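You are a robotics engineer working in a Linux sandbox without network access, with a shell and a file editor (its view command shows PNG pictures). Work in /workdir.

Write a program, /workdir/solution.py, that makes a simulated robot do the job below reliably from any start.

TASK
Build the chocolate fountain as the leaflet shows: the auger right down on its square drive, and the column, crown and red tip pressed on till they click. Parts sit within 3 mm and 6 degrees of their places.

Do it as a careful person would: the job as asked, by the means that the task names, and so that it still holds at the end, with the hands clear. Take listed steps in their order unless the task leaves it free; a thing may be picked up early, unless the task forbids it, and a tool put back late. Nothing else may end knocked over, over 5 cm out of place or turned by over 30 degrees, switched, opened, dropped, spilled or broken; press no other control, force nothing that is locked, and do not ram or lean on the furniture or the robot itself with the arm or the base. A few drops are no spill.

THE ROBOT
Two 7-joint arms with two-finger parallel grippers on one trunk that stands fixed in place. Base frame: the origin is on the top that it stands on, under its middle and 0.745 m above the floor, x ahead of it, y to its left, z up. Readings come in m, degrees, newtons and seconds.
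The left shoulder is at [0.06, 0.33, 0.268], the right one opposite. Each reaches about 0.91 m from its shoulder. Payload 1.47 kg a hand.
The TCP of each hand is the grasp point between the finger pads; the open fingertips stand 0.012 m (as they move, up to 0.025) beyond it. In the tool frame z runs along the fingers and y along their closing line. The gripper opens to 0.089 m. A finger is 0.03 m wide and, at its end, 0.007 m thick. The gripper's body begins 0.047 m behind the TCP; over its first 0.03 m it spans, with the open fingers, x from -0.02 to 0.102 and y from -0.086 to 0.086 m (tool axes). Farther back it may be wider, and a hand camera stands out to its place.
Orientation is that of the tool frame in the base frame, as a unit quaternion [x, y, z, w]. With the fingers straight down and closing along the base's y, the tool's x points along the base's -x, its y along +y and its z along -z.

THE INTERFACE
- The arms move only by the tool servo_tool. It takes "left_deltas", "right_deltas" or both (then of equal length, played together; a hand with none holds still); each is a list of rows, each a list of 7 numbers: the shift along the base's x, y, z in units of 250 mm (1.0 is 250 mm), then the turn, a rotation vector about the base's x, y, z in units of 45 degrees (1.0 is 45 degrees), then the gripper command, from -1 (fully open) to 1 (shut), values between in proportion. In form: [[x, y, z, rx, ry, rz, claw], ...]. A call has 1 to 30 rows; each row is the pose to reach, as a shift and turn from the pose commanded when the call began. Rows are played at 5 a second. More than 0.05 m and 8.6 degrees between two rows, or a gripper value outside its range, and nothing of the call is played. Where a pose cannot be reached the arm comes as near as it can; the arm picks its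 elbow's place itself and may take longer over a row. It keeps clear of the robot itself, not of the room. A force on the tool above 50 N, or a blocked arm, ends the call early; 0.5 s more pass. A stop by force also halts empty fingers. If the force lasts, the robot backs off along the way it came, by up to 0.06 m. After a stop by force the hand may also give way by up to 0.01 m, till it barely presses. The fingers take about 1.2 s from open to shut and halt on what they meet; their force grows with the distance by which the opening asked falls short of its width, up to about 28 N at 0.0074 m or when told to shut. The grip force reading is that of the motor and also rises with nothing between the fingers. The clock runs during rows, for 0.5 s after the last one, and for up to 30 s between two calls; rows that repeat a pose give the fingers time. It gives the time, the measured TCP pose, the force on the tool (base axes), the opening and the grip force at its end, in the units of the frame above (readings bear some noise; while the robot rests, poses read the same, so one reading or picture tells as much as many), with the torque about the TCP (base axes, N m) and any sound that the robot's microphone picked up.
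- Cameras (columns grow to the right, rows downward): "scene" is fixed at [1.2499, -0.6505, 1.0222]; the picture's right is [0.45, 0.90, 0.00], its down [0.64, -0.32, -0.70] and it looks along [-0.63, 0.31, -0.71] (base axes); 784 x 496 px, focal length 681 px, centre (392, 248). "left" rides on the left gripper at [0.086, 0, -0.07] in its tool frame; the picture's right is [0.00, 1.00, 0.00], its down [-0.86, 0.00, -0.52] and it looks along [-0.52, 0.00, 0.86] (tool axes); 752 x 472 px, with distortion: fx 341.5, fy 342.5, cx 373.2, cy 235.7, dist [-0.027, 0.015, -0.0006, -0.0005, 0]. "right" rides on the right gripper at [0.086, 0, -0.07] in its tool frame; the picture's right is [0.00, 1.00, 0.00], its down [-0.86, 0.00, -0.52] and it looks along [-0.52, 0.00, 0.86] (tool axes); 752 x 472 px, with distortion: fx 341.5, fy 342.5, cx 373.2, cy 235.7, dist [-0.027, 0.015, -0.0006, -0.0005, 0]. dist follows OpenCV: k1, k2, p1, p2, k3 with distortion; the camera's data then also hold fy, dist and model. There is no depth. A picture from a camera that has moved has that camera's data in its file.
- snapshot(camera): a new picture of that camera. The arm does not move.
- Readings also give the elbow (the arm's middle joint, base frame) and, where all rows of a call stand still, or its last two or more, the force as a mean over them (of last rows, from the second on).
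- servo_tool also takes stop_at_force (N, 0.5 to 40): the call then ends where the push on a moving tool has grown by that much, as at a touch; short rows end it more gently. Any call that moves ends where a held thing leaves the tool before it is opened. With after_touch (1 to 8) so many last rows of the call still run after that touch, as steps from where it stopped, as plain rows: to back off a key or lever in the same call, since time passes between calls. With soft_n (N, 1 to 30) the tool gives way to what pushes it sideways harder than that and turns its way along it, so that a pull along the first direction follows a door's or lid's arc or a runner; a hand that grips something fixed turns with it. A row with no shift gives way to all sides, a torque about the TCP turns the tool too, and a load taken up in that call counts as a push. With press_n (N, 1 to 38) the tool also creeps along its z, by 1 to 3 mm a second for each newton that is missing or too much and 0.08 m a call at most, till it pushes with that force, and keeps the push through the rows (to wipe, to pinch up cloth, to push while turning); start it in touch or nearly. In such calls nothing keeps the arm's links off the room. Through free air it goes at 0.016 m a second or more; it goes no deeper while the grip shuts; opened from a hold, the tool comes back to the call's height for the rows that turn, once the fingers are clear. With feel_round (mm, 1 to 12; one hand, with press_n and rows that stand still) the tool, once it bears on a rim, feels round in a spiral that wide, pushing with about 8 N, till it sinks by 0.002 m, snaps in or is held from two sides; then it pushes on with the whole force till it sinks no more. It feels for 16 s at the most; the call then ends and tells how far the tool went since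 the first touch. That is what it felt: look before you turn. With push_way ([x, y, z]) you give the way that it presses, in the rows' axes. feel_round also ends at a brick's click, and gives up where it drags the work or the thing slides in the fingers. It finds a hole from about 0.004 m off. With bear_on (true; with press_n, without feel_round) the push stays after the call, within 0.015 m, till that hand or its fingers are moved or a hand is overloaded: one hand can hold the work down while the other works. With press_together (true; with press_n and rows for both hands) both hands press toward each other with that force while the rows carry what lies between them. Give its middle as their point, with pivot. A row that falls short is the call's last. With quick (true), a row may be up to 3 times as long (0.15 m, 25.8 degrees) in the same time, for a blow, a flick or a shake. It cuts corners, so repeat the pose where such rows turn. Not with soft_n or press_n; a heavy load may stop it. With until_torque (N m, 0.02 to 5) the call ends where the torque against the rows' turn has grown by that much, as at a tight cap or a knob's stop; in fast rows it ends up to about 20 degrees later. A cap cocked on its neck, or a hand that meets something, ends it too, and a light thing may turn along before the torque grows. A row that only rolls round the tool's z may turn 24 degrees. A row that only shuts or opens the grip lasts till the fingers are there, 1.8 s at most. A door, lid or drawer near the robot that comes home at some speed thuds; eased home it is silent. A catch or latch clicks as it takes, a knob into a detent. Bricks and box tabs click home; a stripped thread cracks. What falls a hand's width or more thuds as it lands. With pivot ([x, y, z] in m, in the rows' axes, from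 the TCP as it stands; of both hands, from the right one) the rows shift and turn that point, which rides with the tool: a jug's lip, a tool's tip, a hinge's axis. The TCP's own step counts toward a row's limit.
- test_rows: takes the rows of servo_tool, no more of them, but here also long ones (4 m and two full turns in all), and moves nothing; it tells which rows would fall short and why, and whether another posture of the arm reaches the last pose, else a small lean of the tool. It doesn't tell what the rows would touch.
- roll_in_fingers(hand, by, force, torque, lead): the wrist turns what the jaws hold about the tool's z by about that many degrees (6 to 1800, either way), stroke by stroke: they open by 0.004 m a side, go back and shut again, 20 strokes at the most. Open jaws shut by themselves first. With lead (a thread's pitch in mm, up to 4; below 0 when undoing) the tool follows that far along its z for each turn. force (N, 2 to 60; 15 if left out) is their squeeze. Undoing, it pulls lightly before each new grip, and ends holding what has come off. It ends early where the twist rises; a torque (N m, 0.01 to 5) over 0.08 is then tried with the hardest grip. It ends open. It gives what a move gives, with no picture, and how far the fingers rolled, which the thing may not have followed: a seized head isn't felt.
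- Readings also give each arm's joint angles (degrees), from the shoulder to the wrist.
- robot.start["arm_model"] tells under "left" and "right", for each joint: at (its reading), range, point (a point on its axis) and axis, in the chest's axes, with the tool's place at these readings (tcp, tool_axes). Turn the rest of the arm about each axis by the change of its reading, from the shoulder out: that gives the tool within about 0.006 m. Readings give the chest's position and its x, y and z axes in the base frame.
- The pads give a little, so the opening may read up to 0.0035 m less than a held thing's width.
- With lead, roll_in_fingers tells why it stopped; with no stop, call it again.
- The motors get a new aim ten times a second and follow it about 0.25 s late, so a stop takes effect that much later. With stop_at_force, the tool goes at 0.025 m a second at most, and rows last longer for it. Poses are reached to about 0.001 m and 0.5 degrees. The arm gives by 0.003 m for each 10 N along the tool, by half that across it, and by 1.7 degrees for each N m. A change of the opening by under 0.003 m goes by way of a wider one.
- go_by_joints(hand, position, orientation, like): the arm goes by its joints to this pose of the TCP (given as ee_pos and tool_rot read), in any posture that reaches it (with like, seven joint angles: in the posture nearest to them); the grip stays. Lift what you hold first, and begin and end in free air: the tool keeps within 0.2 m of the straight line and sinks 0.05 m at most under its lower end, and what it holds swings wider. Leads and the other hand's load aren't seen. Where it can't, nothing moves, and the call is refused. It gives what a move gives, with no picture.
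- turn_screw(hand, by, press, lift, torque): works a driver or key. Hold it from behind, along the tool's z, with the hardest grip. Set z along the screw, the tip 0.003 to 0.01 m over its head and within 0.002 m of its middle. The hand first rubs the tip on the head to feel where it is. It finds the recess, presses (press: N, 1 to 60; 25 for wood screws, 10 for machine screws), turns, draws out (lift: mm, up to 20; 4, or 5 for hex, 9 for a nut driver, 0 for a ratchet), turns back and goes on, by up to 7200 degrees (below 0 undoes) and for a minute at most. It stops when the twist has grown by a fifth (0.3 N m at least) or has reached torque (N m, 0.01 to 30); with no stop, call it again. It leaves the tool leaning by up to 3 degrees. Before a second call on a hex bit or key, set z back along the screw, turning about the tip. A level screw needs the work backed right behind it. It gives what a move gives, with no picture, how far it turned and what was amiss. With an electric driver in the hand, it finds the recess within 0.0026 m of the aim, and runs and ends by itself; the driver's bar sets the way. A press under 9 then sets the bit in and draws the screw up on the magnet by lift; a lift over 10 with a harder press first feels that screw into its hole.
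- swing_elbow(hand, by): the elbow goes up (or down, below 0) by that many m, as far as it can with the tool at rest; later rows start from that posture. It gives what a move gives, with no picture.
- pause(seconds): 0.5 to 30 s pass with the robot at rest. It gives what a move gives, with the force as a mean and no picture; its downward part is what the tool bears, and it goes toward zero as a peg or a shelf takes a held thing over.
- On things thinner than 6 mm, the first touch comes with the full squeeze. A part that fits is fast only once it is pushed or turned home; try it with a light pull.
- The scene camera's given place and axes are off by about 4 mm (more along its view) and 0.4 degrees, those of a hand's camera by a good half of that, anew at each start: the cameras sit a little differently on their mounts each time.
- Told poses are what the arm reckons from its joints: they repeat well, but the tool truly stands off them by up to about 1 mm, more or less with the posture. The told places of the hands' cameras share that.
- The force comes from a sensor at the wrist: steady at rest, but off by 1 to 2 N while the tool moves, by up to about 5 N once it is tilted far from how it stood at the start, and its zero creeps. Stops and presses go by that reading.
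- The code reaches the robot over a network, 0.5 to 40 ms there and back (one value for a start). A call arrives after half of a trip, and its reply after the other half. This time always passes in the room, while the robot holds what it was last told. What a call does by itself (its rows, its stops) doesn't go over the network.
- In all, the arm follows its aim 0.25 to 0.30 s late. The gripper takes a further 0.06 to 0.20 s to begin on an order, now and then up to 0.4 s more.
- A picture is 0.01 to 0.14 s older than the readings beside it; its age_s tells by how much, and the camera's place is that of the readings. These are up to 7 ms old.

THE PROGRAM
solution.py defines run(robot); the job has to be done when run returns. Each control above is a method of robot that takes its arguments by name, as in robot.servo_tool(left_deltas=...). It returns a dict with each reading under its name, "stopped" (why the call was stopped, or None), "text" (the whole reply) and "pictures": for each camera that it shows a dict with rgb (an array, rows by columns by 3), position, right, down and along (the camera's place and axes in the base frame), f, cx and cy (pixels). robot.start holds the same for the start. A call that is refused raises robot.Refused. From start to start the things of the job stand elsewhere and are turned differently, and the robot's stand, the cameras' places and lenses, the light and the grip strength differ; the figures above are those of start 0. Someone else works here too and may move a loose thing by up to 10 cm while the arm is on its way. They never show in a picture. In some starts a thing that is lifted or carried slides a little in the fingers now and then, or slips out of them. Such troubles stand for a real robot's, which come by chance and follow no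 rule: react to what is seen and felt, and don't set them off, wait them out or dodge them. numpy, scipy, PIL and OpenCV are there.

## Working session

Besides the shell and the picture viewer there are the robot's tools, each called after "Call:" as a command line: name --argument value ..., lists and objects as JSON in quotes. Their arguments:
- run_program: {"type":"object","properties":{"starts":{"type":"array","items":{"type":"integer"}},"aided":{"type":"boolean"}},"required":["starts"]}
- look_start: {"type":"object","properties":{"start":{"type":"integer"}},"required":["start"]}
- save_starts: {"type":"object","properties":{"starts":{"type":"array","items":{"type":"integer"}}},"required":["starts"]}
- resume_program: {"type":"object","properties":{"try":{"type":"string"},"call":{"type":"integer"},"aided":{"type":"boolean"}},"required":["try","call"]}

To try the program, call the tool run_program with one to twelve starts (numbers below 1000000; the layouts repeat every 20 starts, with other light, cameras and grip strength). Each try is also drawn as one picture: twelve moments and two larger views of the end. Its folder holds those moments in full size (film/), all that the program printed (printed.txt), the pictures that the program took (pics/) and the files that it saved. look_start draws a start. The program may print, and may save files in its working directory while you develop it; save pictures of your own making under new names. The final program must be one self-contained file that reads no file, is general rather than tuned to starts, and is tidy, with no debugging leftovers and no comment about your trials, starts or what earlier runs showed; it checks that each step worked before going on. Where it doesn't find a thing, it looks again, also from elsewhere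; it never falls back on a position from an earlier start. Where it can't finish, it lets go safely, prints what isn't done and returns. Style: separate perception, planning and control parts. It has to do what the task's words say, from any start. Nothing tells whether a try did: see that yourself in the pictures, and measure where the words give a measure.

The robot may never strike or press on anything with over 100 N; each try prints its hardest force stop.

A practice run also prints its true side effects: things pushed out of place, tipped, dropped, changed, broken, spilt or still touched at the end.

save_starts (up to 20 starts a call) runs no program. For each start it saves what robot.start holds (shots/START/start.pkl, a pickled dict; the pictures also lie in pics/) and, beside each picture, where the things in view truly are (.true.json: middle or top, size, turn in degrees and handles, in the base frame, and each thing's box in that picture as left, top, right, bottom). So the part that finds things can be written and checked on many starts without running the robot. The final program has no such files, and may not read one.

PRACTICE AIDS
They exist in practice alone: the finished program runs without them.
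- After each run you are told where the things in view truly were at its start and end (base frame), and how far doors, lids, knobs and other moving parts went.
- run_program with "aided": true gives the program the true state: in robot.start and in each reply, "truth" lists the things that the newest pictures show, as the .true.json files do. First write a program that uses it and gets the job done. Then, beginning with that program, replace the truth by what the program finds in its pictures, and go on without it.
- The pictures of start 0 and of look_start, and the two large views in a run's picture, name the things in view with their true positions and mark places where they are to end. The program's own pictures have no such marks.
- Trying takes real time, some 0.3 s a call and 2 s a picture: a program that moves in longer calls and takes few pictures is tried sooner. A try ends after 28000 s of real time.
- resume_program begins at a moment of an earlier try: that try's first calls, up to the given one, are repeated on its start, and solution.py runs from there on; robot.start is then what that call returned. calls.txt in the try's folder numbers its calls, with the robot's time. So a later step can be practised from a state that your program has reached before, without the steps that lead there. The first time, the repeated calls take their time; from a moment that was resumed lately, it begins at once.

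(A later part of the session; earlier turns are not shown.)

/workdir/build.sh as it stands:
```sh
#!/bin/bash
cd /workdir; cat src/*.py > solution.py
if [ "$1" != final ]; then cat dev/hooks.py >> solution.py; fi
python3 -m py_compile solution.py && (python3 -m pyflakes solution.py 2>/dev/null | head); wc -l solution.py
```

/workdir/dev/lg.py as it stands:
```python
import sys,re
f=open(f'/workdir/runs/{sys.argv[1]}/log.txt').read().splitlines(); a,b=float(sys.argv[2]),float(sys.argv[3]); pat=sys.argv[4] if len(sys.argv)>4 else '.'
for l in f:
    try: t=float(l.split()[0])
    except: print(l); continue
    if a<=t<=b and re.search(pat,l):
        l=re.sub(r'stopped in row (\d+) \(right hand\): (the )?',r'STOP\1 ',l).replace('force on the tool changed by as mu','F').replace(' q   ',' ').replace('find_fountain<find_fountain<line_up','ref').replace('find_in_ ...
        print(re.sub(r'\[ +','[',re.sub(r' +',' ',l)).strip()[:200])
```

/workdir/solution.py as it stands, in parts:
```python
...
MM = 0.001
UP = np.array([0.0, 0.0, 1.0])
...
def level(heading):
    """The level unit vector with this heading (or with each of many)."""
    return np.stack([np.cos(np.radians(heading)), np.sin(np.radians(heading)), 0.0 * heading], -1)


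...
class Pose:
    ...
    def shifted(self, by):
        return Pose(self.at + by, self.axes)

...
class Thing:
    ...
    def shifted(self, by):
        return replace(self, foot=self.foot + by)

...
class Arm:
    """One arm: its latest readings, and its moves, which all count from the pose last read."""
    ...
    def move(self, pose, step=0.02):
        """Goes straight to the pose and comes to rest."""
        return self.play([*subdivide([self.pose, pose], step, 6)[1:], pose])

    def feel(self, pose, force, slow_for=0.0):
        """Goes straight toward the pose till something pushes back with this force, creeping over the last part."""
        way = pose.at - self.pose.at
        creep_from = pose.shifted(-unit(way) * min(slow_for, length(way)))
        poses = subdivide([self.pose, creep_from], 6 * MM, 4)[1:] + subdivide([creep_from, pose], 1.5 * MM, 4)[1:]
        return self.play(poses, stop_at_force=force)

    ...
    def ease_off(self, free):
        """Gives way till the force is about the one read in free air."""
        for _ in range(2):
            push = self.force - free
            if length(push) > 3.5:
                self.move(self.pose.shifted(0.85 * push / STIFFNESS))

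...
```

```bash
cd /workdir; python3 dev/lg.py 018_start207 102 109 | cut -c1-150;  python3 dev/lg.py 018_start207 396 402 | cut -c1-150; python3 dev/lg.py 018_start207 420 428 | cut -c1-150; python3 dev/lg.py 013_start46 178 186 | cut -c1-150;  ./build.sh final >/dev/null; cat >> solution.py <<'E'

def run(robot):
    np.set_printoptions(precision=1, suppress=True)
    note = Arm.note
    def n(self, r):
        note(self, r); print('  ', self.pose.at * 1e3, self.force, r.get('heard') or '', (r.get('stopped') or '')[:20]); self.heard = r.get('heard')
    Arm.note = n
    arm = Arm(robot, 'right'); arm.claw = 1; free = arm.force
    arm.feel(arm.pose.shifted(-0.017 * UP), 2, 0.008)
    for _ in range(16):
        arm.move(arm.pose.shifted(-0.8 * MM * UP))
        if arm.clicks: break
    arm.ease_off(free); print('side')
    for _ in range(16):
        arm.move(arm.pose.shifted(0.4 * MM * level(0)))
        if arm.heard: break
E
```

```text
104.5 #49 feel<lower<go_home [491.7 -255.9 239.5] [-149.9 9.8 -0.5] F [-0.3 0. -1. ] w29.9 foot[490.6 -256.3 74.1]
107.3 #50 feel<press<go_home [491.6 -255.6 229.3] [-149.9 9.8 -0.5] F [-0.4 0.2 -2. ] w29.9 foot[490.5 -256. 63.9] STOP12 F HEARD snap
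108.5 #51 set_opening<let_go<put_on [491.7 -255.6 229.3] [-149.9 9.8 -0.5] F [-0.2 0.2 0. ] w40.3
108.5 #52 LOOK 12 put_on
108.5 #52 locate find_on_fountain<find_on_fountain<put_on column@[490. -255.2 63.7] t0.1 s0.72 moved [-0.3 -0.1 -0.3] 0.1deg
108.5 #52 on fountain column True
396.5 #224 move<line_up<put_on [489.9 -255.7 268.4] [135. 0.5 0.1] F [-0.5 -0.1 -0.4] w54.0 foot[490.9 -254.5 240.3]
398.5 #225 feel<lower<go_home [490.5 -255.9 249.9] [135. 0.5 0.1] F [-0.8 -0.7 0.1] w54.0 foot[491.5 -254.7 221.8]
400.7 #226 feel<press<go_home [490.1 -256.1 245.9] [135. 0.3 0.2] F [-1.2 -0.7 0.7] w54.0 foot[491.1 -255. 217.8] STOP9 Fc HEARD snap
401.9 #227 set_opening<let_go<put_on [490.6 -255.2 245.9] [135. 0.3 0.2] F [-0.3 -0.3 0.2] w65.9
401.9 #228 LOOK 46 put_on
401.9 #228 locate find_on_fountain<find_on_fountain<put_on crown@[490.4 -254.8 217.8] t0.2 s0.74 moved [-0.7 -0. -0.2] 0.2deg
401.9 #228 on fountain crown True
420.2 #239 follow<travel<hover [490.6 -254.5 286.6] [59.7 0.1 -0.1] F [-0.3 -0.5 0.1] w17.6 q [20, -8, -9, 116, -1, 71, 131] foot[490.5 -254.8 254.6]
420.2 #239 HOVER put_on k 0 merit 2.00 slack 4.4
420.2 #240 LOOK 49 line_up<put_on
420.2 #240 inhand red tip@[489.9 -254.6 254.4] t0.1 s0.59 moved [-0.6 0.2 -0.2] 0.1deg
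420.2 #240 locate ref crown@[490.4 -254.8 217.7] t0.0 s0.79 moved [-0.6 -0. -0.3] 0.0deg
420.2 #240 fountain base@[490.4 -254.8 9.7] t0.0 s0.74 s0.79
420.2 #240 locate line_up<put_on auger@[490.4 -254.8 64. ] t0.1 s0.49 moved [0.1 -0.1 0. ] 0.1deg
421.6 #241 move<line_up<put_on [491.7 -254.6 287.8] [59.7 0.2 -0.1] F [-0.3 -0.4 0.2] w17.6 foot[491.1 -254.7 255.6]
423.8 #242 feel<lower<go_home [492.1 -255. 269.5] [59.7 0.2 -0.1] F [-0.4 -0.4 4. ] w17.6 foot[491.5 -255.1 237.3]
426.7 #243 feel<press<go_home [492.3 -254.7 263.6] [59.8 0.4 -0.4] F [-0.8 -0.6 1. ] w17.3 foot[491.9 -254.7 231.4] STOP11 F HEARD snap
427.8 #244 set_opening<let_go<put_on [491.4 -255.4 263.7] [59.8 0.4 -0.4] F [-0.5 -0.4 0. ] w27.7
427.8 #245 LOOK 50 put_on
427.8 #245 locate find_on_fountain<find_on_fountain<put_on red tip@[489.8 -255.7 232.5] t0.4 s0.50 moved [-0.6 -0.8 0.5] 0.4deg
427.8 #245 on fountain red tip True
178.6 #99 feel<lower<go_home [496. -260.9 248.3] [134.5 46.2 0.8] F [2.2 -1.1 0.9] w40.3 foot[488.4 -256. 216.6]
179.6 #100 move<lower<go_home [496. -260.9 248.3] [134.5 46.2 0.8] F [2.3 -1.1 0.7] w40.3 foot[488.4 -256. 216.6]
180.9 #101 feel<lower<go_home [496.3 -260.9 236.7] [134.5 46.2 0.8] F [0.5 -0.4 -0.7] w40.3 foot[488.7 -256. 205. ] STOP4 Fc
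182.0 #102 feel<lower<go_home [495.7 -260.5 231.1] [134.8 46.2 0.5] F [0. 0. -0.1] w40.3 foot[488.1 -255.5 199.4] STOP3 Fc HEARD pop
183.2 #103 feel<lower<go_home [496.2 -260.6 226. ] [134.8 46.1 0.6] F [0. 0.3 -0.1] w40.3 foot[488.7 -255.7 194.2] STOP3 Fc HEARD snap
184.9 #104 feel<lower<go_home [495.8 -260.6 204.4] [134.7 46.2 0.7] F [-0.2 0.4 -0.2] w40.3 foot[488.2 -255.7 172.7] STOP5 Fc HEARD pop
```

```bash
cd /workdir && ls && wc -l src/*.py && cat build.sh && tail -80 solution.py
```

```text
__pycache__
build.sh
data
dev
pics
runs
shots
solution.py
src
src_v1
src_v2
src_v3
src_v4
src_v5
src_v6
src_v7
start0
tmp
   236 src/a_head.py
   269 src/b_perception.py
   627 src/b_perception2.py
   487 src/c_planning.py
   469 src/d_control.py
  2088 total
#!/bin/bash
cd /workdir; cat src/*.py > solution.py
if [ "$1" != final ]; then cat dev/hooks.py >> solution.py; fi
python3 -m py_compile solution.py && (python3 -m pyflakes solution.py 2>/dev/null | head); wc -l solution.py
            ways = fittings(self.world, self.held)
            if self.held.shape is AUGER:
                square = fittings(self.world, self.held, self.auger_heading + np.arange(4) * 90)
                ways += [replace(way, merit=way.merit + 2) for way in square]
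            return self.put_on(ways) if ways else self.set_down()
        thing, ways = barred_later(self.world) if self.world.done == 0 else (None, [])
        if not ways:
            thing, ways = next_pick(self.world)
        if not ways:
            raise Setback(f'no {STEPS[self.world.done].shape.name} is to be seen within reach')
        self.take(thing, ways)

    def start_afresh(self):
        """Frees the hand, if it can, and looks the table over."""
        self.come_out()
        if self.held:
            with suppress(Setback):
                self.set_down()
            self.come_out()
        self.survey()

    def build(self):
        setbacks, fresh = Counter(), False
        for _ in range(150):
            try:
                if not fresh:
                    self.start_afresh()
                if self.world.done < len(STEPS):
                    self.act()
                if self.world.done == len(STEPS):
                    return
                fresh = True
            except Setback as setback:
                print(f'Looking again: {setback}.')
                setbacks[self.world.done] += 1
                if setbacks[self.world.done] > 6:
                    raise Unfinished(setback)
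                fresh = False
        raise Unfinished('it takes too many moves')

    def withdraw(self):
        """Sets down whatever is still held and takes the hand clear."""
        for _ in range(3):
            try:
                self.come_out()
                if self.held:
                    self.set_down()
                self.travel(HOME, OPEN)
                return
            except Setback as setback:
                print(f'While withdrawing: {setback}.')


def run(robot):
    park_left_arm(robot)
    job = Job(robot)
    try:
        job.build()
    except (Unfinished, robot.Refused) as reason:
        left = ', '.join(step.shape.name for step in STEPS[job.world.done:])
        print(f'Not finished: {reason}. Still to be put on: {left or "nothing"}.')
    else:
        print('The fountain is built.')
    job.withdraw()

def run(robot):
    np.set_printoptions(precision=1, suppress=True)
    note = Arm.note
    def n(self, r):
        note(self, r); print('  ', self.pose.at * 1e3, self.force, r.get('heard') or '', (r.get('stopped') or '')[:20]); self.heard = r.get('heard')
    Arm.note = n
    arm = Arm(robot, 'right'); arm.claw = 1; free = arm.force
    arm.feel(arm.pose.shifted(-0.017 * UP), 2, 0.008)
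    for _ in range(16):
        arm.move(arm.pose.shifted(-0.8 * MM * UP))
        if arm.clicks: break
    arm.ease_off(free); print('side')
    for _ in range(16):
        arm.move(arm.pose.shifted(0.4 * MM * level(0)))
        if arm.heard: break
```

```bash
cd /workdir && cat src/d_control.py
```

```text
# ======================================================================================================
# Control
# ======================================================================================================

class Setback(Exception):
    """Something went otherwise than planned, and the table has to be looked over again."""


class Unfinished(Exception):
    """The job can't be finished."""


STIFFNESS = np.array([5000.0, 5000.0, 2000.0])


class Arm:
    """One arm: its latest readings, and its moves, which all count from the pose last read."""

    def __init__(self, robot, hand):
        self.robot, self.hand, self.claw, self.clicks = robot, hand, -1.0, 0
        self.note(robot.start)

    def note(self, reply):
        at, quaternion, self.force, self.joints, self.elbow, self.opening = (
            np.array(reply[f'{self.hand}_{name}'])
            for name in ('ee_pos', 'tool_rot', 'force', 'joint angles', 'elbow', 'grip_width'))
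        self.pose = Pose(at, Rotation.from_quat(quaternion).as_matrix())
        self.clicks += 'snap' in str(reply.get('heard'))

    def play(self, poses, **options):
        """Goes through the poses, one to a row, and tells whether it came to the end of them."""
        while poses:
            poses = subdivide([self.pose, *poses], 0.047, 8.3)[1:]
            rows = [[*((pose.at - self.pose.at) / 0.25),
                     *(Rotation.from_matrix(pose.axes @ self.pose.axes.T).as_rotvec(degrees=True) / 45), self.claw]
                    for pose in poses[:30]]
            reply = self.robot.servo_tool(**{f'{self.hand}_deltas': np.array(rows).tolist()}, **options)
            self.note(reply)
            if reply['stopped']:
                if 'left the tool' in reply['stopped']:
                    self.note(self.robot.pause(seconds=1))
                return False
            poses = poses[30:]
        return True

    def move(self, pose, step=0.02):
        """Goes straight to the pose and comes to rest."""
        return self.play([*subdivide([self.pose, pose], step, 6)[1:], pose])

    def feel(self, pose, force, slow_for=0.0):
        """Goes straight toward the pose till something pushes back with this force, creeping over the last part."""
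        way = pose.at - self.pose.at
        creep_from = pose.shifted(-unit(way) * min(slow_for, length(way)))
        poses = subdivide([self.pose, creep_from], 6 * MM, 4)[1:] + subdivide([creep_from, pose], 1.5 * MM, 4)[1:]
        return self.play(poses, stop_at_force=force)

    def press(self, depth):
        """Presses down on what is home within this depth, harder if there is no click. Tells whether there was one."""
        clicks, deepest = self.clicks, self.pose.shifted(-(max(depth, 0) + 9 * MM) * UP)
        for force in (10, 14):
            self.feel(deepest, force, slow_for=1.0)
            if self.clicks > clicks:
                break
        return self.clicks > clicks

    def back_off(self, poses):
        """Goes back a little along a way on which it was stopped."""
        reached = np.argmin([length(pose.at - self.pose.at) + 0.1 * length(pose.axes - self.pose.axes) for pose in poses])
        self.play(poses[:reached][::-1][:2])

    def set_opening(self, opening):
        self.claw = float(np.clip(1 - 2 * opening / OPEN, -1, 1))
        self.play([self.pose])

    def ease_off(self, free):
        """Gives way till the force is about the one read in free air."""
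        for _ in range(2):
            push = self.force - free
            if length(push) > 3.5:
                self.move(self.pose.shifted(0.85 * push / STIFFNESS))

    def raise_elbow(self):
        """Brings the arm back toward the upright plane that the plans count on."""
        if posture([self.pose])[1][0, 2] - self.elbow[2] > 0.012:
            self.note(self.robot.swing_elbow(hand=self.hand, by=0.3))

    @property
    def flipped(self):
        return self.joints[5] < 0

    def unflip(self):
        """Goes by its joints to the posture that the plans count on. The hand swings wide."""
        pose = Pose(HIGH_UP, attitude(180, 0))
        with suppress(self.robot.Refused):
            self.note(self.robot.go_by_joints(hand=self.hand, position=pose.at.tolist(), like=posture([pose])[0][0].tolist(),
                                              orientation=Rotation.from_matrix(pose.axes).as_quat().tolist()))


def park_left_arm(robot):
    """Takes the left hand out of the way, keeping the turn of its wrist."""
    arm, shoulder = Arm(robot, 'left'), SHOULDER * [1, -1, 1]
    swing = heading_of(PARKED - shoulder) - heading_of(arm.pose.at - shoulder)
    arm.play([arm.pose.shifted(0.04 * UP), Pose(PARKED, turn(np.radians(swing) * UP) @ arm.pose.axes)])


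class Job:
    """Builds the fountain step by step, looking and feeling before it goes on."""

    def __init__(self, robot):
        self.robot, self.arm, self.mount, self.world = robot, Arm(robot, 'right'), Mount(), World()
        self.held = None        # the part in the fingers, in the tool's frame
        self.way_out = None     # while the hand is down at something: the pose from which it came
        self.auger_heading = 0.0

    # ---- looking ----

    def look(self):
        picture = self.robot.snapshot(camera='right')['pictures']['right']
        return View(picture, self.arm.pose, float(self.arm.opening), self.mount)

    def survey(self):
        """Looks the table over from several sides, and from further ones while a part is missing or in doubt."""
        parts = still_missing([step.shape for step in STEPS[self.world.done:]], filter(None, [self.held]))
        views, found, in_place = [], None, False
        for poses in ROUNDS_OF_LOOKS:
            views += [self.look() for pose in poses if self.travel(pose, OPEN)]
            base = find_base(views, self.mount) if views else None
            if base and base.support > BASE.proof:
                world = self.world if self.world.base else World(*find_ground(views, base))
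                self.world = replace(world, base=settled(base))
                found, in_place = take_stock(parts, views, replace(self.world, loose=()))
                if len(still_missing(parts, [thing for thing in found if is_sure(thing, self.world)])) == in_place:
                    break
        if found is None:
            raise Setback('the bowl is not to be seen')
        base, *found = calibrate([self.world.base, *found], views, self.mount)
        self.world = replace(self.world, base=base, loose=tuple(thing for thing in found if thing.shape in HOLDS),
                             fixed=self.world.fixed + tuple(thing for thing in found if thing.shape not in HOLDS))
        if in_place:
            self.secure(clicked=False)

    def sight(self, thing, spread):
        """Looks at a loose thing from near by and notes where it truly is, unless other things hide it."""
        view, rest = self.look(), self.world.without(thing)
        if contour(thing, view, rest.things).weights.sum() < 10:
            return thing
        seen = find_near(thing, spread, view, rest.things)
        if seen.support < 0.9 * thing.shape.proof:
            self.world = replace(self.world, missed=(*self.world.missed, thing))
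            raise Setback(f'the {thing.shape.name} is not where it was')
        seen = settled(seen)
        self.world = rest.with_loose(seen)
        return seen

    # ---- moving ----

    def check_grip(self):
        if self.held and self.arm.opening < HOLDS[self.held.shape].width - 5 * MM:
            shape, self.held = self.held.shape, None
            self.arm.set_opening(HOLDS[shape].width + LET_GO)
            raise Setback(f'the {shape.name} is not in the fingers')

    def follow(self, goal, opening, margin):
        """Goes to the goal by a clear way, if there is one, and tells whether it is there."""
        if self.held:
            points = np.vstack([hand_points(HOLDS[self.held.shape].width, 0.02), skin_points(self.held)])
        else:
            points = hand_points(round(max(opening, float(self.arm.opening)), 2), 0.02)
        poses = route(self.world, self.arm.pose, goal, None if self.arm.flipped else self.arm.joints[6], points, margin)
        if poses is None:
            return False
        if not self.held:
            self.arm.claw = 1 - 2 * opening / OPEN
        for leg in legs(self.world, [*poses, goal]):
            arrived = self.arm.play(leg)
            self.check_grip()
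            if not arrived:
                self.arm.back_off(poses)
                raise Setback('the arm was stopped on its way')
            self.arm.raise_elbow()
        return length(self.arm.pose.at - goal.at) < 5 * MM and length(self.arm.pose.axes - goal.axes) < 0.08

    def travel(self, goal, opening, margin=20 * MM):
        """The same, but a wrist that has flipped over is first put right, high above the table."""
        if self.arm.flipped:
            self.follow(Pose(HIGH_UP, attitude(attitude_angles(self.arm.pose.axes)[0], 0)), opening, margin)
            if self.arm.pose.at[2] > HIGH_UP[2] - 0.03:
                self.arm.unflip()
                self.check_grip()
        return self.follow(goal, opening, margin)

    def hover(self, ways):
        """Goes to where the best of these ways begins that the hand can get to, with little turning if it may."""
        ways = sorted(ways, key=lambda way: -way.merit - 0.02 * np.trace(way.hover.axes.T @ self.arm.pose.axes))
        for margin in (20 * MM, 6 * MM):
            for way in ways[:10]:
                if self.travel(way.hover, way.opening, margin):
                    self.way_out = way.hover
                    return way
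        raise Setback('the hand finds no way there')

    def come_out(self):
        """Goes back up the way it came down; an empty hand also draws back a little."""
        if self.way_out:
            rise = max(self.way_out.at[2] - self.arm.pose.at[2], 0)
            aside = (self.way_out.at - self.arm.pose.at) * [1, 1, 0]
            self.arm.move(self.arm.pose.shifted(rise * UP + aside * (length(aside) > 0.015)))
            self.way_out = None
        self.check_grip()

    def let_go(self):
        thing, self.held = self.held.outward(self.arm.pose), None
        self.arm.set_opening(HOLDS[thing.shape].width + LET_GO)
        return thing

    # ---- taking and setting down ----

    def take(self, thing, ways):
        """Grips a loose part and lifts it."""
        grip = self.hover(ways)
        planned = thing
        for spread in (5 * MM, 2.5 * MM):
            thing = self.sight(thing, spread)
            if length(thing.middle - planned.middle) > 8 * MM or angle_between(thing.axis, planned.axis) > 8:
                return self.come_out()
            pose = grip.pose.turned(turn_onto(planned.axis, thing.axis), planned.middle).shifted(thing.middle - planned.middle)
            if length(pose.at - self.arm.pose.at) > 0.02:
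                self.arm.move(Pose(pose.at + grip.hover.at - grip.pose.at, pose.axes))
            if length(pose.at - self.arm.pose.at) > 1 * MM and not self.arm.feel(pose, 5):
                if length(pose.at - self.arm.pose.at) > 6 * MM:
                    raise Setback(f'the hand met something on its way to the {thing.shape.name}')
                break
        self.arm.set_opening(0)
        held, self.world = thing.inward(self.arm.pose), replace(self.world.without(thing), missed=())
        self.held = centred(held.upturned() if held.shape is SPACER and held.axis[2] > 0 else held)
        self.auger_heading = attitude_angles(self.arm.pose.axes)[0]
        self.check_grip()
        if self.arm.opening > HOLDS[thing.shape].width + 5 * MM:
            self.let_go()
            raise Setback(f'the fingers closed on something wider than the {thing.shape.name}')
        self.come_out()

    def set_down(self):
        """Stands the held part on a free spot of the board, or the auger in its cup."""
        standing = as_let_go(self.held)
        way = self.hover(free_spots(self.world, standing, self.arm.pose.at))
        goal = standing.outward(way.pose)
        for tried, nudge in enumerate(nudges(AUGER, way.pose.axes) if goal.shape is AUGER else [0]):
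            if tried:
                self.arm.feel(Pose(np.r_[self.arm.pose.at[:2], way.hover.at[2]], self.arm.pose.axes), 6)
            self.held = find_in_hand(self.held, self.look(), self.world.things)
            pose = bring(as_let_go(self.held), goal.shifted(nudge), way.pose.axes)
            self.arm.move(Pose(pose.at + way.hover.at - way.pose.at, pose.axes))
            free = self.arm.force
            self.arm.feel(pose.shifted(-5 * MM * UP), 3, slow_for=9 * MM)
            self.check_grip()
            early = self.arm.pose.at[2] - pose.at[2]
            if early < 0.02:
                break
        self.arm.ease_off(free)
        lean = self.let_go().tilt
        self.world = self.world.with_loose(goal)
        self.come_out()
        if early > 5 * MM or (lean > goal.shape.topples_at / 2 and goal.shape is not AUGER):
            raise Setback(f'the {goal.shape.name} may not stand as it should')

    # ---- building ----

    def line_up(self, height, nudge):
        """Looks at the held part and the fountain together, and brings the part over its place at this height."""
        view, world = self.look(), self.world
        self.held = find_in_hand(self.held, view, world.things)
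        others = [self.held.outward(view.tool), *world.loose, *world.fixed]
        shift, sureness = find_fountain(world.fountain, view, others)
        if sureness < 0.25:
            raise Setback('the fountain is not where it was')
        self.world = world = replace(world, base=world.base.shifted(shift * [1, 1, 0]))
        place = world.base.point(height)
        if self.held.shape is TIP:
            auger = world.seated(STEPS[1])
            stub = locate(Belief(auger, (0.5 * MM, 0.5 * MM, 0.3 * MM), 0.4), [view], [*world.fountain[2:], *others])
            place[:2] = stub.point(AUGER.height)[:2]
        self.arm.move(bring(self.held, Thing(self.held.shape, place + nudge), self.arm.pose.axes))
        self.check_grip()

    def height_of_held(self):
        return self.held.outward(self.arm.pose).foot[2] - self.world.base.foot[2]

    def lower(self, height, force, free, slow_for=0.0):
        """Lowers the held part to this height, giving way sideways where it is guided. Tells if it got there."""
        for _ in range(4):
            before = self.height_of_held()
            self.arm.feel(self.arm.pose.shifted((height - before) * UP), force, slow_for)
            self.check_grip()
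            sideways = (self.arm.force - free) * [1, 1, 0]
            if length(sideways) > 2:
                self.arm.move(self.arm.pose.shifted(sideways / STIFFNESS))
            if self.height_of_held() < height + 1.5 * MM:
                return True
            if self.height_of_held() > before - 1 * MM:
                break
        return False

    def go_home(self, step):
        """Takes the held part from just above the fountain toward its seat. Tells whether it is on and whether it clicked."""
        free, clicks = self.arm.force, self.arm.clicks
        inside = max(step.entry - 10 * MM, step.seat + 4 * MM)
        on = self.lower(inside, 4, free, slow_for=step.entry + 3 * MM - inside)
        if step.shape is TIP or (on and step.clicks):
            on = self.arm.press(self.height_of_held() - step.seat) or self.height_of_held() < step.entry - 2.5 * MM
        elif on and step.shape is AUGER:
            self.lower(release_height(self.world, self.held), 4, free)
        elif on:
            if not self.lower(step.seat + 4 * MM, 5, free):
                self.arm.set_opening(HOLDS[step.shape].width - 2 * MM)
                self.lower(step.seat + 4 * MM, 9, free)
            self.arm.feel(self.arm.pose.shifted(-9 * MM * UP), 3, slow_for=9 * MM)
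        self.arm.ease_off(free)
        self.check_grip()
        return on, self.arm.clicks > clicks and self.height_of_held() < step.seat + 2.5 * MM

    def put_on(self, ways):
        """Puts the held part on the fountain, trying round about its place if it meets an edge.

        A part that has caught on is never pulled off, since that would drag the fountain or lift the auger.
        """
        step = STEPS[self.world.done]
        above = step.entry + (4 if step.shape is TIP else 14) * MM
        self.hover(ways)
        for nudge in nudges(step.shape, self.arm.pose.axes):
            self.line_up(min(self.height_of_held(), step.entry + 14 * MM), nudge)
            on, clicked = self.go_home(step)
            if on or not self.arm.feel(self.arm.pose.shifted((above - self.height_of_held()) * UP), 6):
                break
        else:
            if step.shape is not TIP:
                raise Setback(f'the {step.shape.name} does not go on')
            self.lower(step.seat, 3, self.arm.force)
        self.check_grip()
        short = self.height_of_held() - step.seat
        self.let_go()
        if step.shape is not AUGER:
            if short > 4 * MM and not step.clicks:
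                self.arm.feel(self.arm.pose.shifted(-short * UP), 5)
            if not find_on_fountain(self.world.seated(step), [self.look()], self.world.things, 0.25):
                raise Setback(f'the {step.shape.name} does not show in its place')
        self.come_out()
        if step.shape is TIP and not clicked:
            raise Setback('the red tip did not click')
        self.secure(clicked)

    def secure(self, clicked):
        """Counts the step whose part is now on the fountain as done, once that part is right home."""
        step = STEPS[self.world.done]
        self.world = replace(self.world, done=self.world.done + 1)
        try:
            if step.clicks and not clicked:
                self.press_from_above(step)
            if step.shape in (AUGER, TIP):
                self.seat_auger(step)
        except Setback:
            self.world = replace(self.world, done=self.world.done - 1)
            raise

    def feel_top(self, step):
        """Sets the fingertips on the top of this step's part and tells how much too high it is."""
        opening = 0 if step.shape in (AUGER, TIP) else 2 * step.shape.radius - 12 * MM
        way = self.hover(touches(self.world, opening, step.seat + step.shape.height))
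        self.arm.set_opening(opening)
        if self.arm.feel(way.pose.shifted(-6 * MM * UP), 3, slow_for=20 * MM):
            raise Setback(f'the {step.shape.name} is not on the fountain')
        return self.arm.pose.at[2] - way.pose.at[2]

    def press_from_above(self, step):
        high = self.feel_top(step)
        home = self.arm.press(high) or high < 2 * MM
        self.come_out()
        if not home and step.shape is not TIP:
            raise Setback(f'the {step.shape.name} does not click')

    def seat_auger(self, step):
        """Feels whether the auger is down on its drive; if not, turns it by its stub or tip till it drops."""
        for twist in (70, -70, 70, None):
            high, at_top, opening = self.feel_top(step), self.arm.pose, HOLDS[step.shape].width + 12 * MM
            self.come_out()
            if high < 3 * MM:
                return
            if twist is None:
                raise Unfinished('the auger does not drop onto its drive')
            self.arm.set_opening(opening)
            self.arm.feel(at_top.shifted(-(8 if step.shape is AUGER else 12) * MM * UP), 5)
            self.arm.set_opening(0)
            twist *= np.sign(self.arm.joints[6]) or 1
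            self.arm.play([self.arm.pose.turned(turn(np.radians(angle) * UP), self.arm.pose.at)
                           for angle in np.linspace(0, twist, 20)], press_n=4)
            self.arm.set_opening(opening)
            self.arm.move(self.arm.pose.shifted(0.04 * UP))

    # ---- the whole ----

    def act(self):
        """Does the next thing that brings the job forward."""
        if self.held:
            ways = fittings(self.world, self.held)
            if self.held.shape is AUGER:
                square = fittings(self.world, self.held, self.auger_heading + np.arange(4) * 90)
                ways += [replace(way, merit=way.merit + 2) for way in square]
            return self.put_on(ways) if ways else self.set_down()
        thing, ways = barred_later(self.world) if self.world.done == 0 else (None, [])
        if not ways:
            thing, ways = next_pick(self.world)
        if not ways:
            raise Setback(f'no {STEPS[self.world.done].shape.name} is to be seen within reach')
        self.take(thing, ways)

    def start_afresh(self):
        """Frees the hand, if it can, and looks the table over."""
        self.come_out()
        if self.held:
            with suppress(Setback):
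                self.set_down()
            self.come_out()
        self.survey()

    def build(self):
        setbacks, fresh = Counter(), False
        for _ in range(150):
            try:
                if not fresh:
                    self.start_afresh()
                if self.world.done < len(STEPS):
                    self.act()
                if self.world.done == len(STEPS):
                    return
                fresh = True
            except Setback as setback:
                print(f'Looking again: {setback}.')
                setbacks[self.world.done] += 1
                if setbacks[self.world.done] > 6:
                    raise Unfinished(setback)
                fresh = False
        raise Unfinished('it takes too many moves')

    def withdraw(self):
        """Sets down whatever is still held and takes the hand clear."""
        for _ in range(3):
            try:
                self.come_out()
                if self.held:
                    self.set_down()
                self.travel(HOME, OPEN)
                return
            except Setback as setback:
                print(f'While withdrawing: {setback}.')


def run(robot):
    park_left_arm(robot)
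    job = Job(robot)
    try:
        job.build()
    except (Unfinished, robot.Refused) as reason:
        left = ', '.join(step.shape.name for step in STEPS[job.world.done:])
        print(f'Not finished: {reason}. Still to be put on: {left or "nothing"}.')
    else:
        print('The fountain is built.')
    job.withdraw()
```

Call:
resume_program --try "018_start207" --call 241 --aided true

```text
start 207: the program ran to its end; ended at 451 s after 30 calls; force stops 0; side effects: choc tip is still touched; picture: runs/028_start207/film.png
truly, at the start (base frame, m): white auger middle [0.72, -0.085, 0.099], turned 0.0 degrees; brown spacer middle [0.357, -0.289, 0.019], turned 175.0 degrees; large fountain tier middle [0.38, -0.1, 0.023], turned 0.0 degrees; brown spacer middle [0.152, -0.122, 0.009], turned 85.0 degrees; medium fountain tier middle [0.781, -0.291, 0.023], turned -108.0 degrees; brown spacer middle [0.81, -0.163, 0.016], turned -92.0 degrees; small fountain tier middle [0.252, -0.125, 0.023], turned 174.0 degrees; fountain column middle [0.311, -0.235, 0.091], turned -174.0 degrees; copper crown middle [0.645, -0.305, 0.019], turned 0.0 degrees; red auger tip middle [0.678, -0.13, 0.02], turned 45.0 degrees; chocolate fountain leaflet middle [0.511, 0.141, 0.133], turned 4.0 degrees; chocolate fountain base middle [0.49, -0.255, 0.052], turned 0.0 degrees; blue party board middle [0.49, -0.195, 0.028], turned 0.0 degrees
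truly, at the end (base frame, m): white auger middle [0.493, -0.255, 0.154], turned 90.0 degrees; brown spacer middle [0.493, -0.255, 0.182], turned 175.0 degrees; large fountain tier middle [0.492, -0.255, 0.116], turned 0.0 degrees; medium fountain tier middle [0.492, -0.255, 0.16], turned -108.0 degrees; brown spacer middle [0.492, -0.255, 0.094], turned -150.0 degrees; small fountain tier middle [0.494, -0.255, 0.204], turned 158.0 degrees; fountain column middle [0.492, -0.255, 0.146], turned -174.0 degrees; copper crown middle [0.493, -0.255, 0.228], turned 0.0 degrees; red auger tip middle [0.495, -0.255, 0.243], turned 44.0 degrees; chocolate fountain base middle [0.491, -0.255, 0.052], turned 0.0 degrees; blue party board middle [0.49, -0.195, 0.028], turned 0.0 degrees; chocolate fountain leaflet middle [0.511, 0.141, 0.133], turned 4.0 degrees
   [ 491.9 -254.7  287.7] [-0.3 -0.4  0.2]  
   [ 491.8 -254.8  271.4] [-0.5 -0.5  2.1]  
   [ 491.6 -254.5  270.5] [-0.5 -0.4  3.3]  
   [ 491.6 -254.5  270.5] [-0.6 -0.4  3.2]  
   [ 491.9 -254.5  269.8] [-0.6 -0.4  3.5]  
   [ 492.1 -254.4  269.6] [-0.5 -0.5  4.1]  
   [ 492.1 -254.3  268.7] [-0.5 -0.4  5.2]  
   [ 492.  -254.7  268.6] [-0.5 -0.3  5.3]  
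   [ 492.5 -255.3  268.4] [-0.8 -0.1  6.3]  
   [ 492.3 -254.7  268.3] [-0.5 -0.4  6.7]  
   [ 492.5 -254.7  267.8] [-0.7 -0.5  7.4]  
   [ 492.4 -254.3  267.7] [-0.7 -0.5  7.9]  
   [ 492.1 -254.4  265.2] [-0.5 -0.3  6.2]  
   [ 492.6 -254.8  264.7] [-0.5 -0.3  6.1] snap 
   [ 492.1 -254.7  264.6] [-0.4 -0.5  2.6]  
side
   [ 492.2 -254.7  264.6] [-0.5 -0.4  2.6]  
   [ 492.4 -254.5  264.6] [-0.4 -0.6  2.9]  
   [ 492.7 -254.4  264.6] [-0.4 -0.7  2.8]  
   [ 493.1 -254.5  264.6] [-2.6 -0.2  3.6]  
   [ 493.1 -254.6  264.6] [-2.6 -0.2  3.7]  
   [ 493.1 -254.6  264.6] [-2.6 -0.3  3.7]  
   [ 493.1 -254.5  264.6] [-4.2 -0.9  4.1]  
   [ 493.1 -254.3  264.6] [-4.2 -0.5  4.2]  
   [ 494.4 -254.2  264.8] [-4.6 -0.2  4.5]  
   [ 494.4 -254.2  264.8] [-4.6 -0.3  4.4]  
   [ 494.4 -254.2  264.8] [-4.6 -0.2  4.4]  
   [ 495.3 -254.   265. ] [-4.8 -0.4  4.4]  
   [ 495.3 -254.   265. ] [-4.7 -0.4  4.3]  
   [ 495.3 -254.   264.9] [-4.7 -0.3  4.3]  
   [ 496.1 -254.2  264.9] [-4.7 -0.3  4.2]  
   [ 496.6 -254.3  264.9] [-4.6  0.6  5.4]
```

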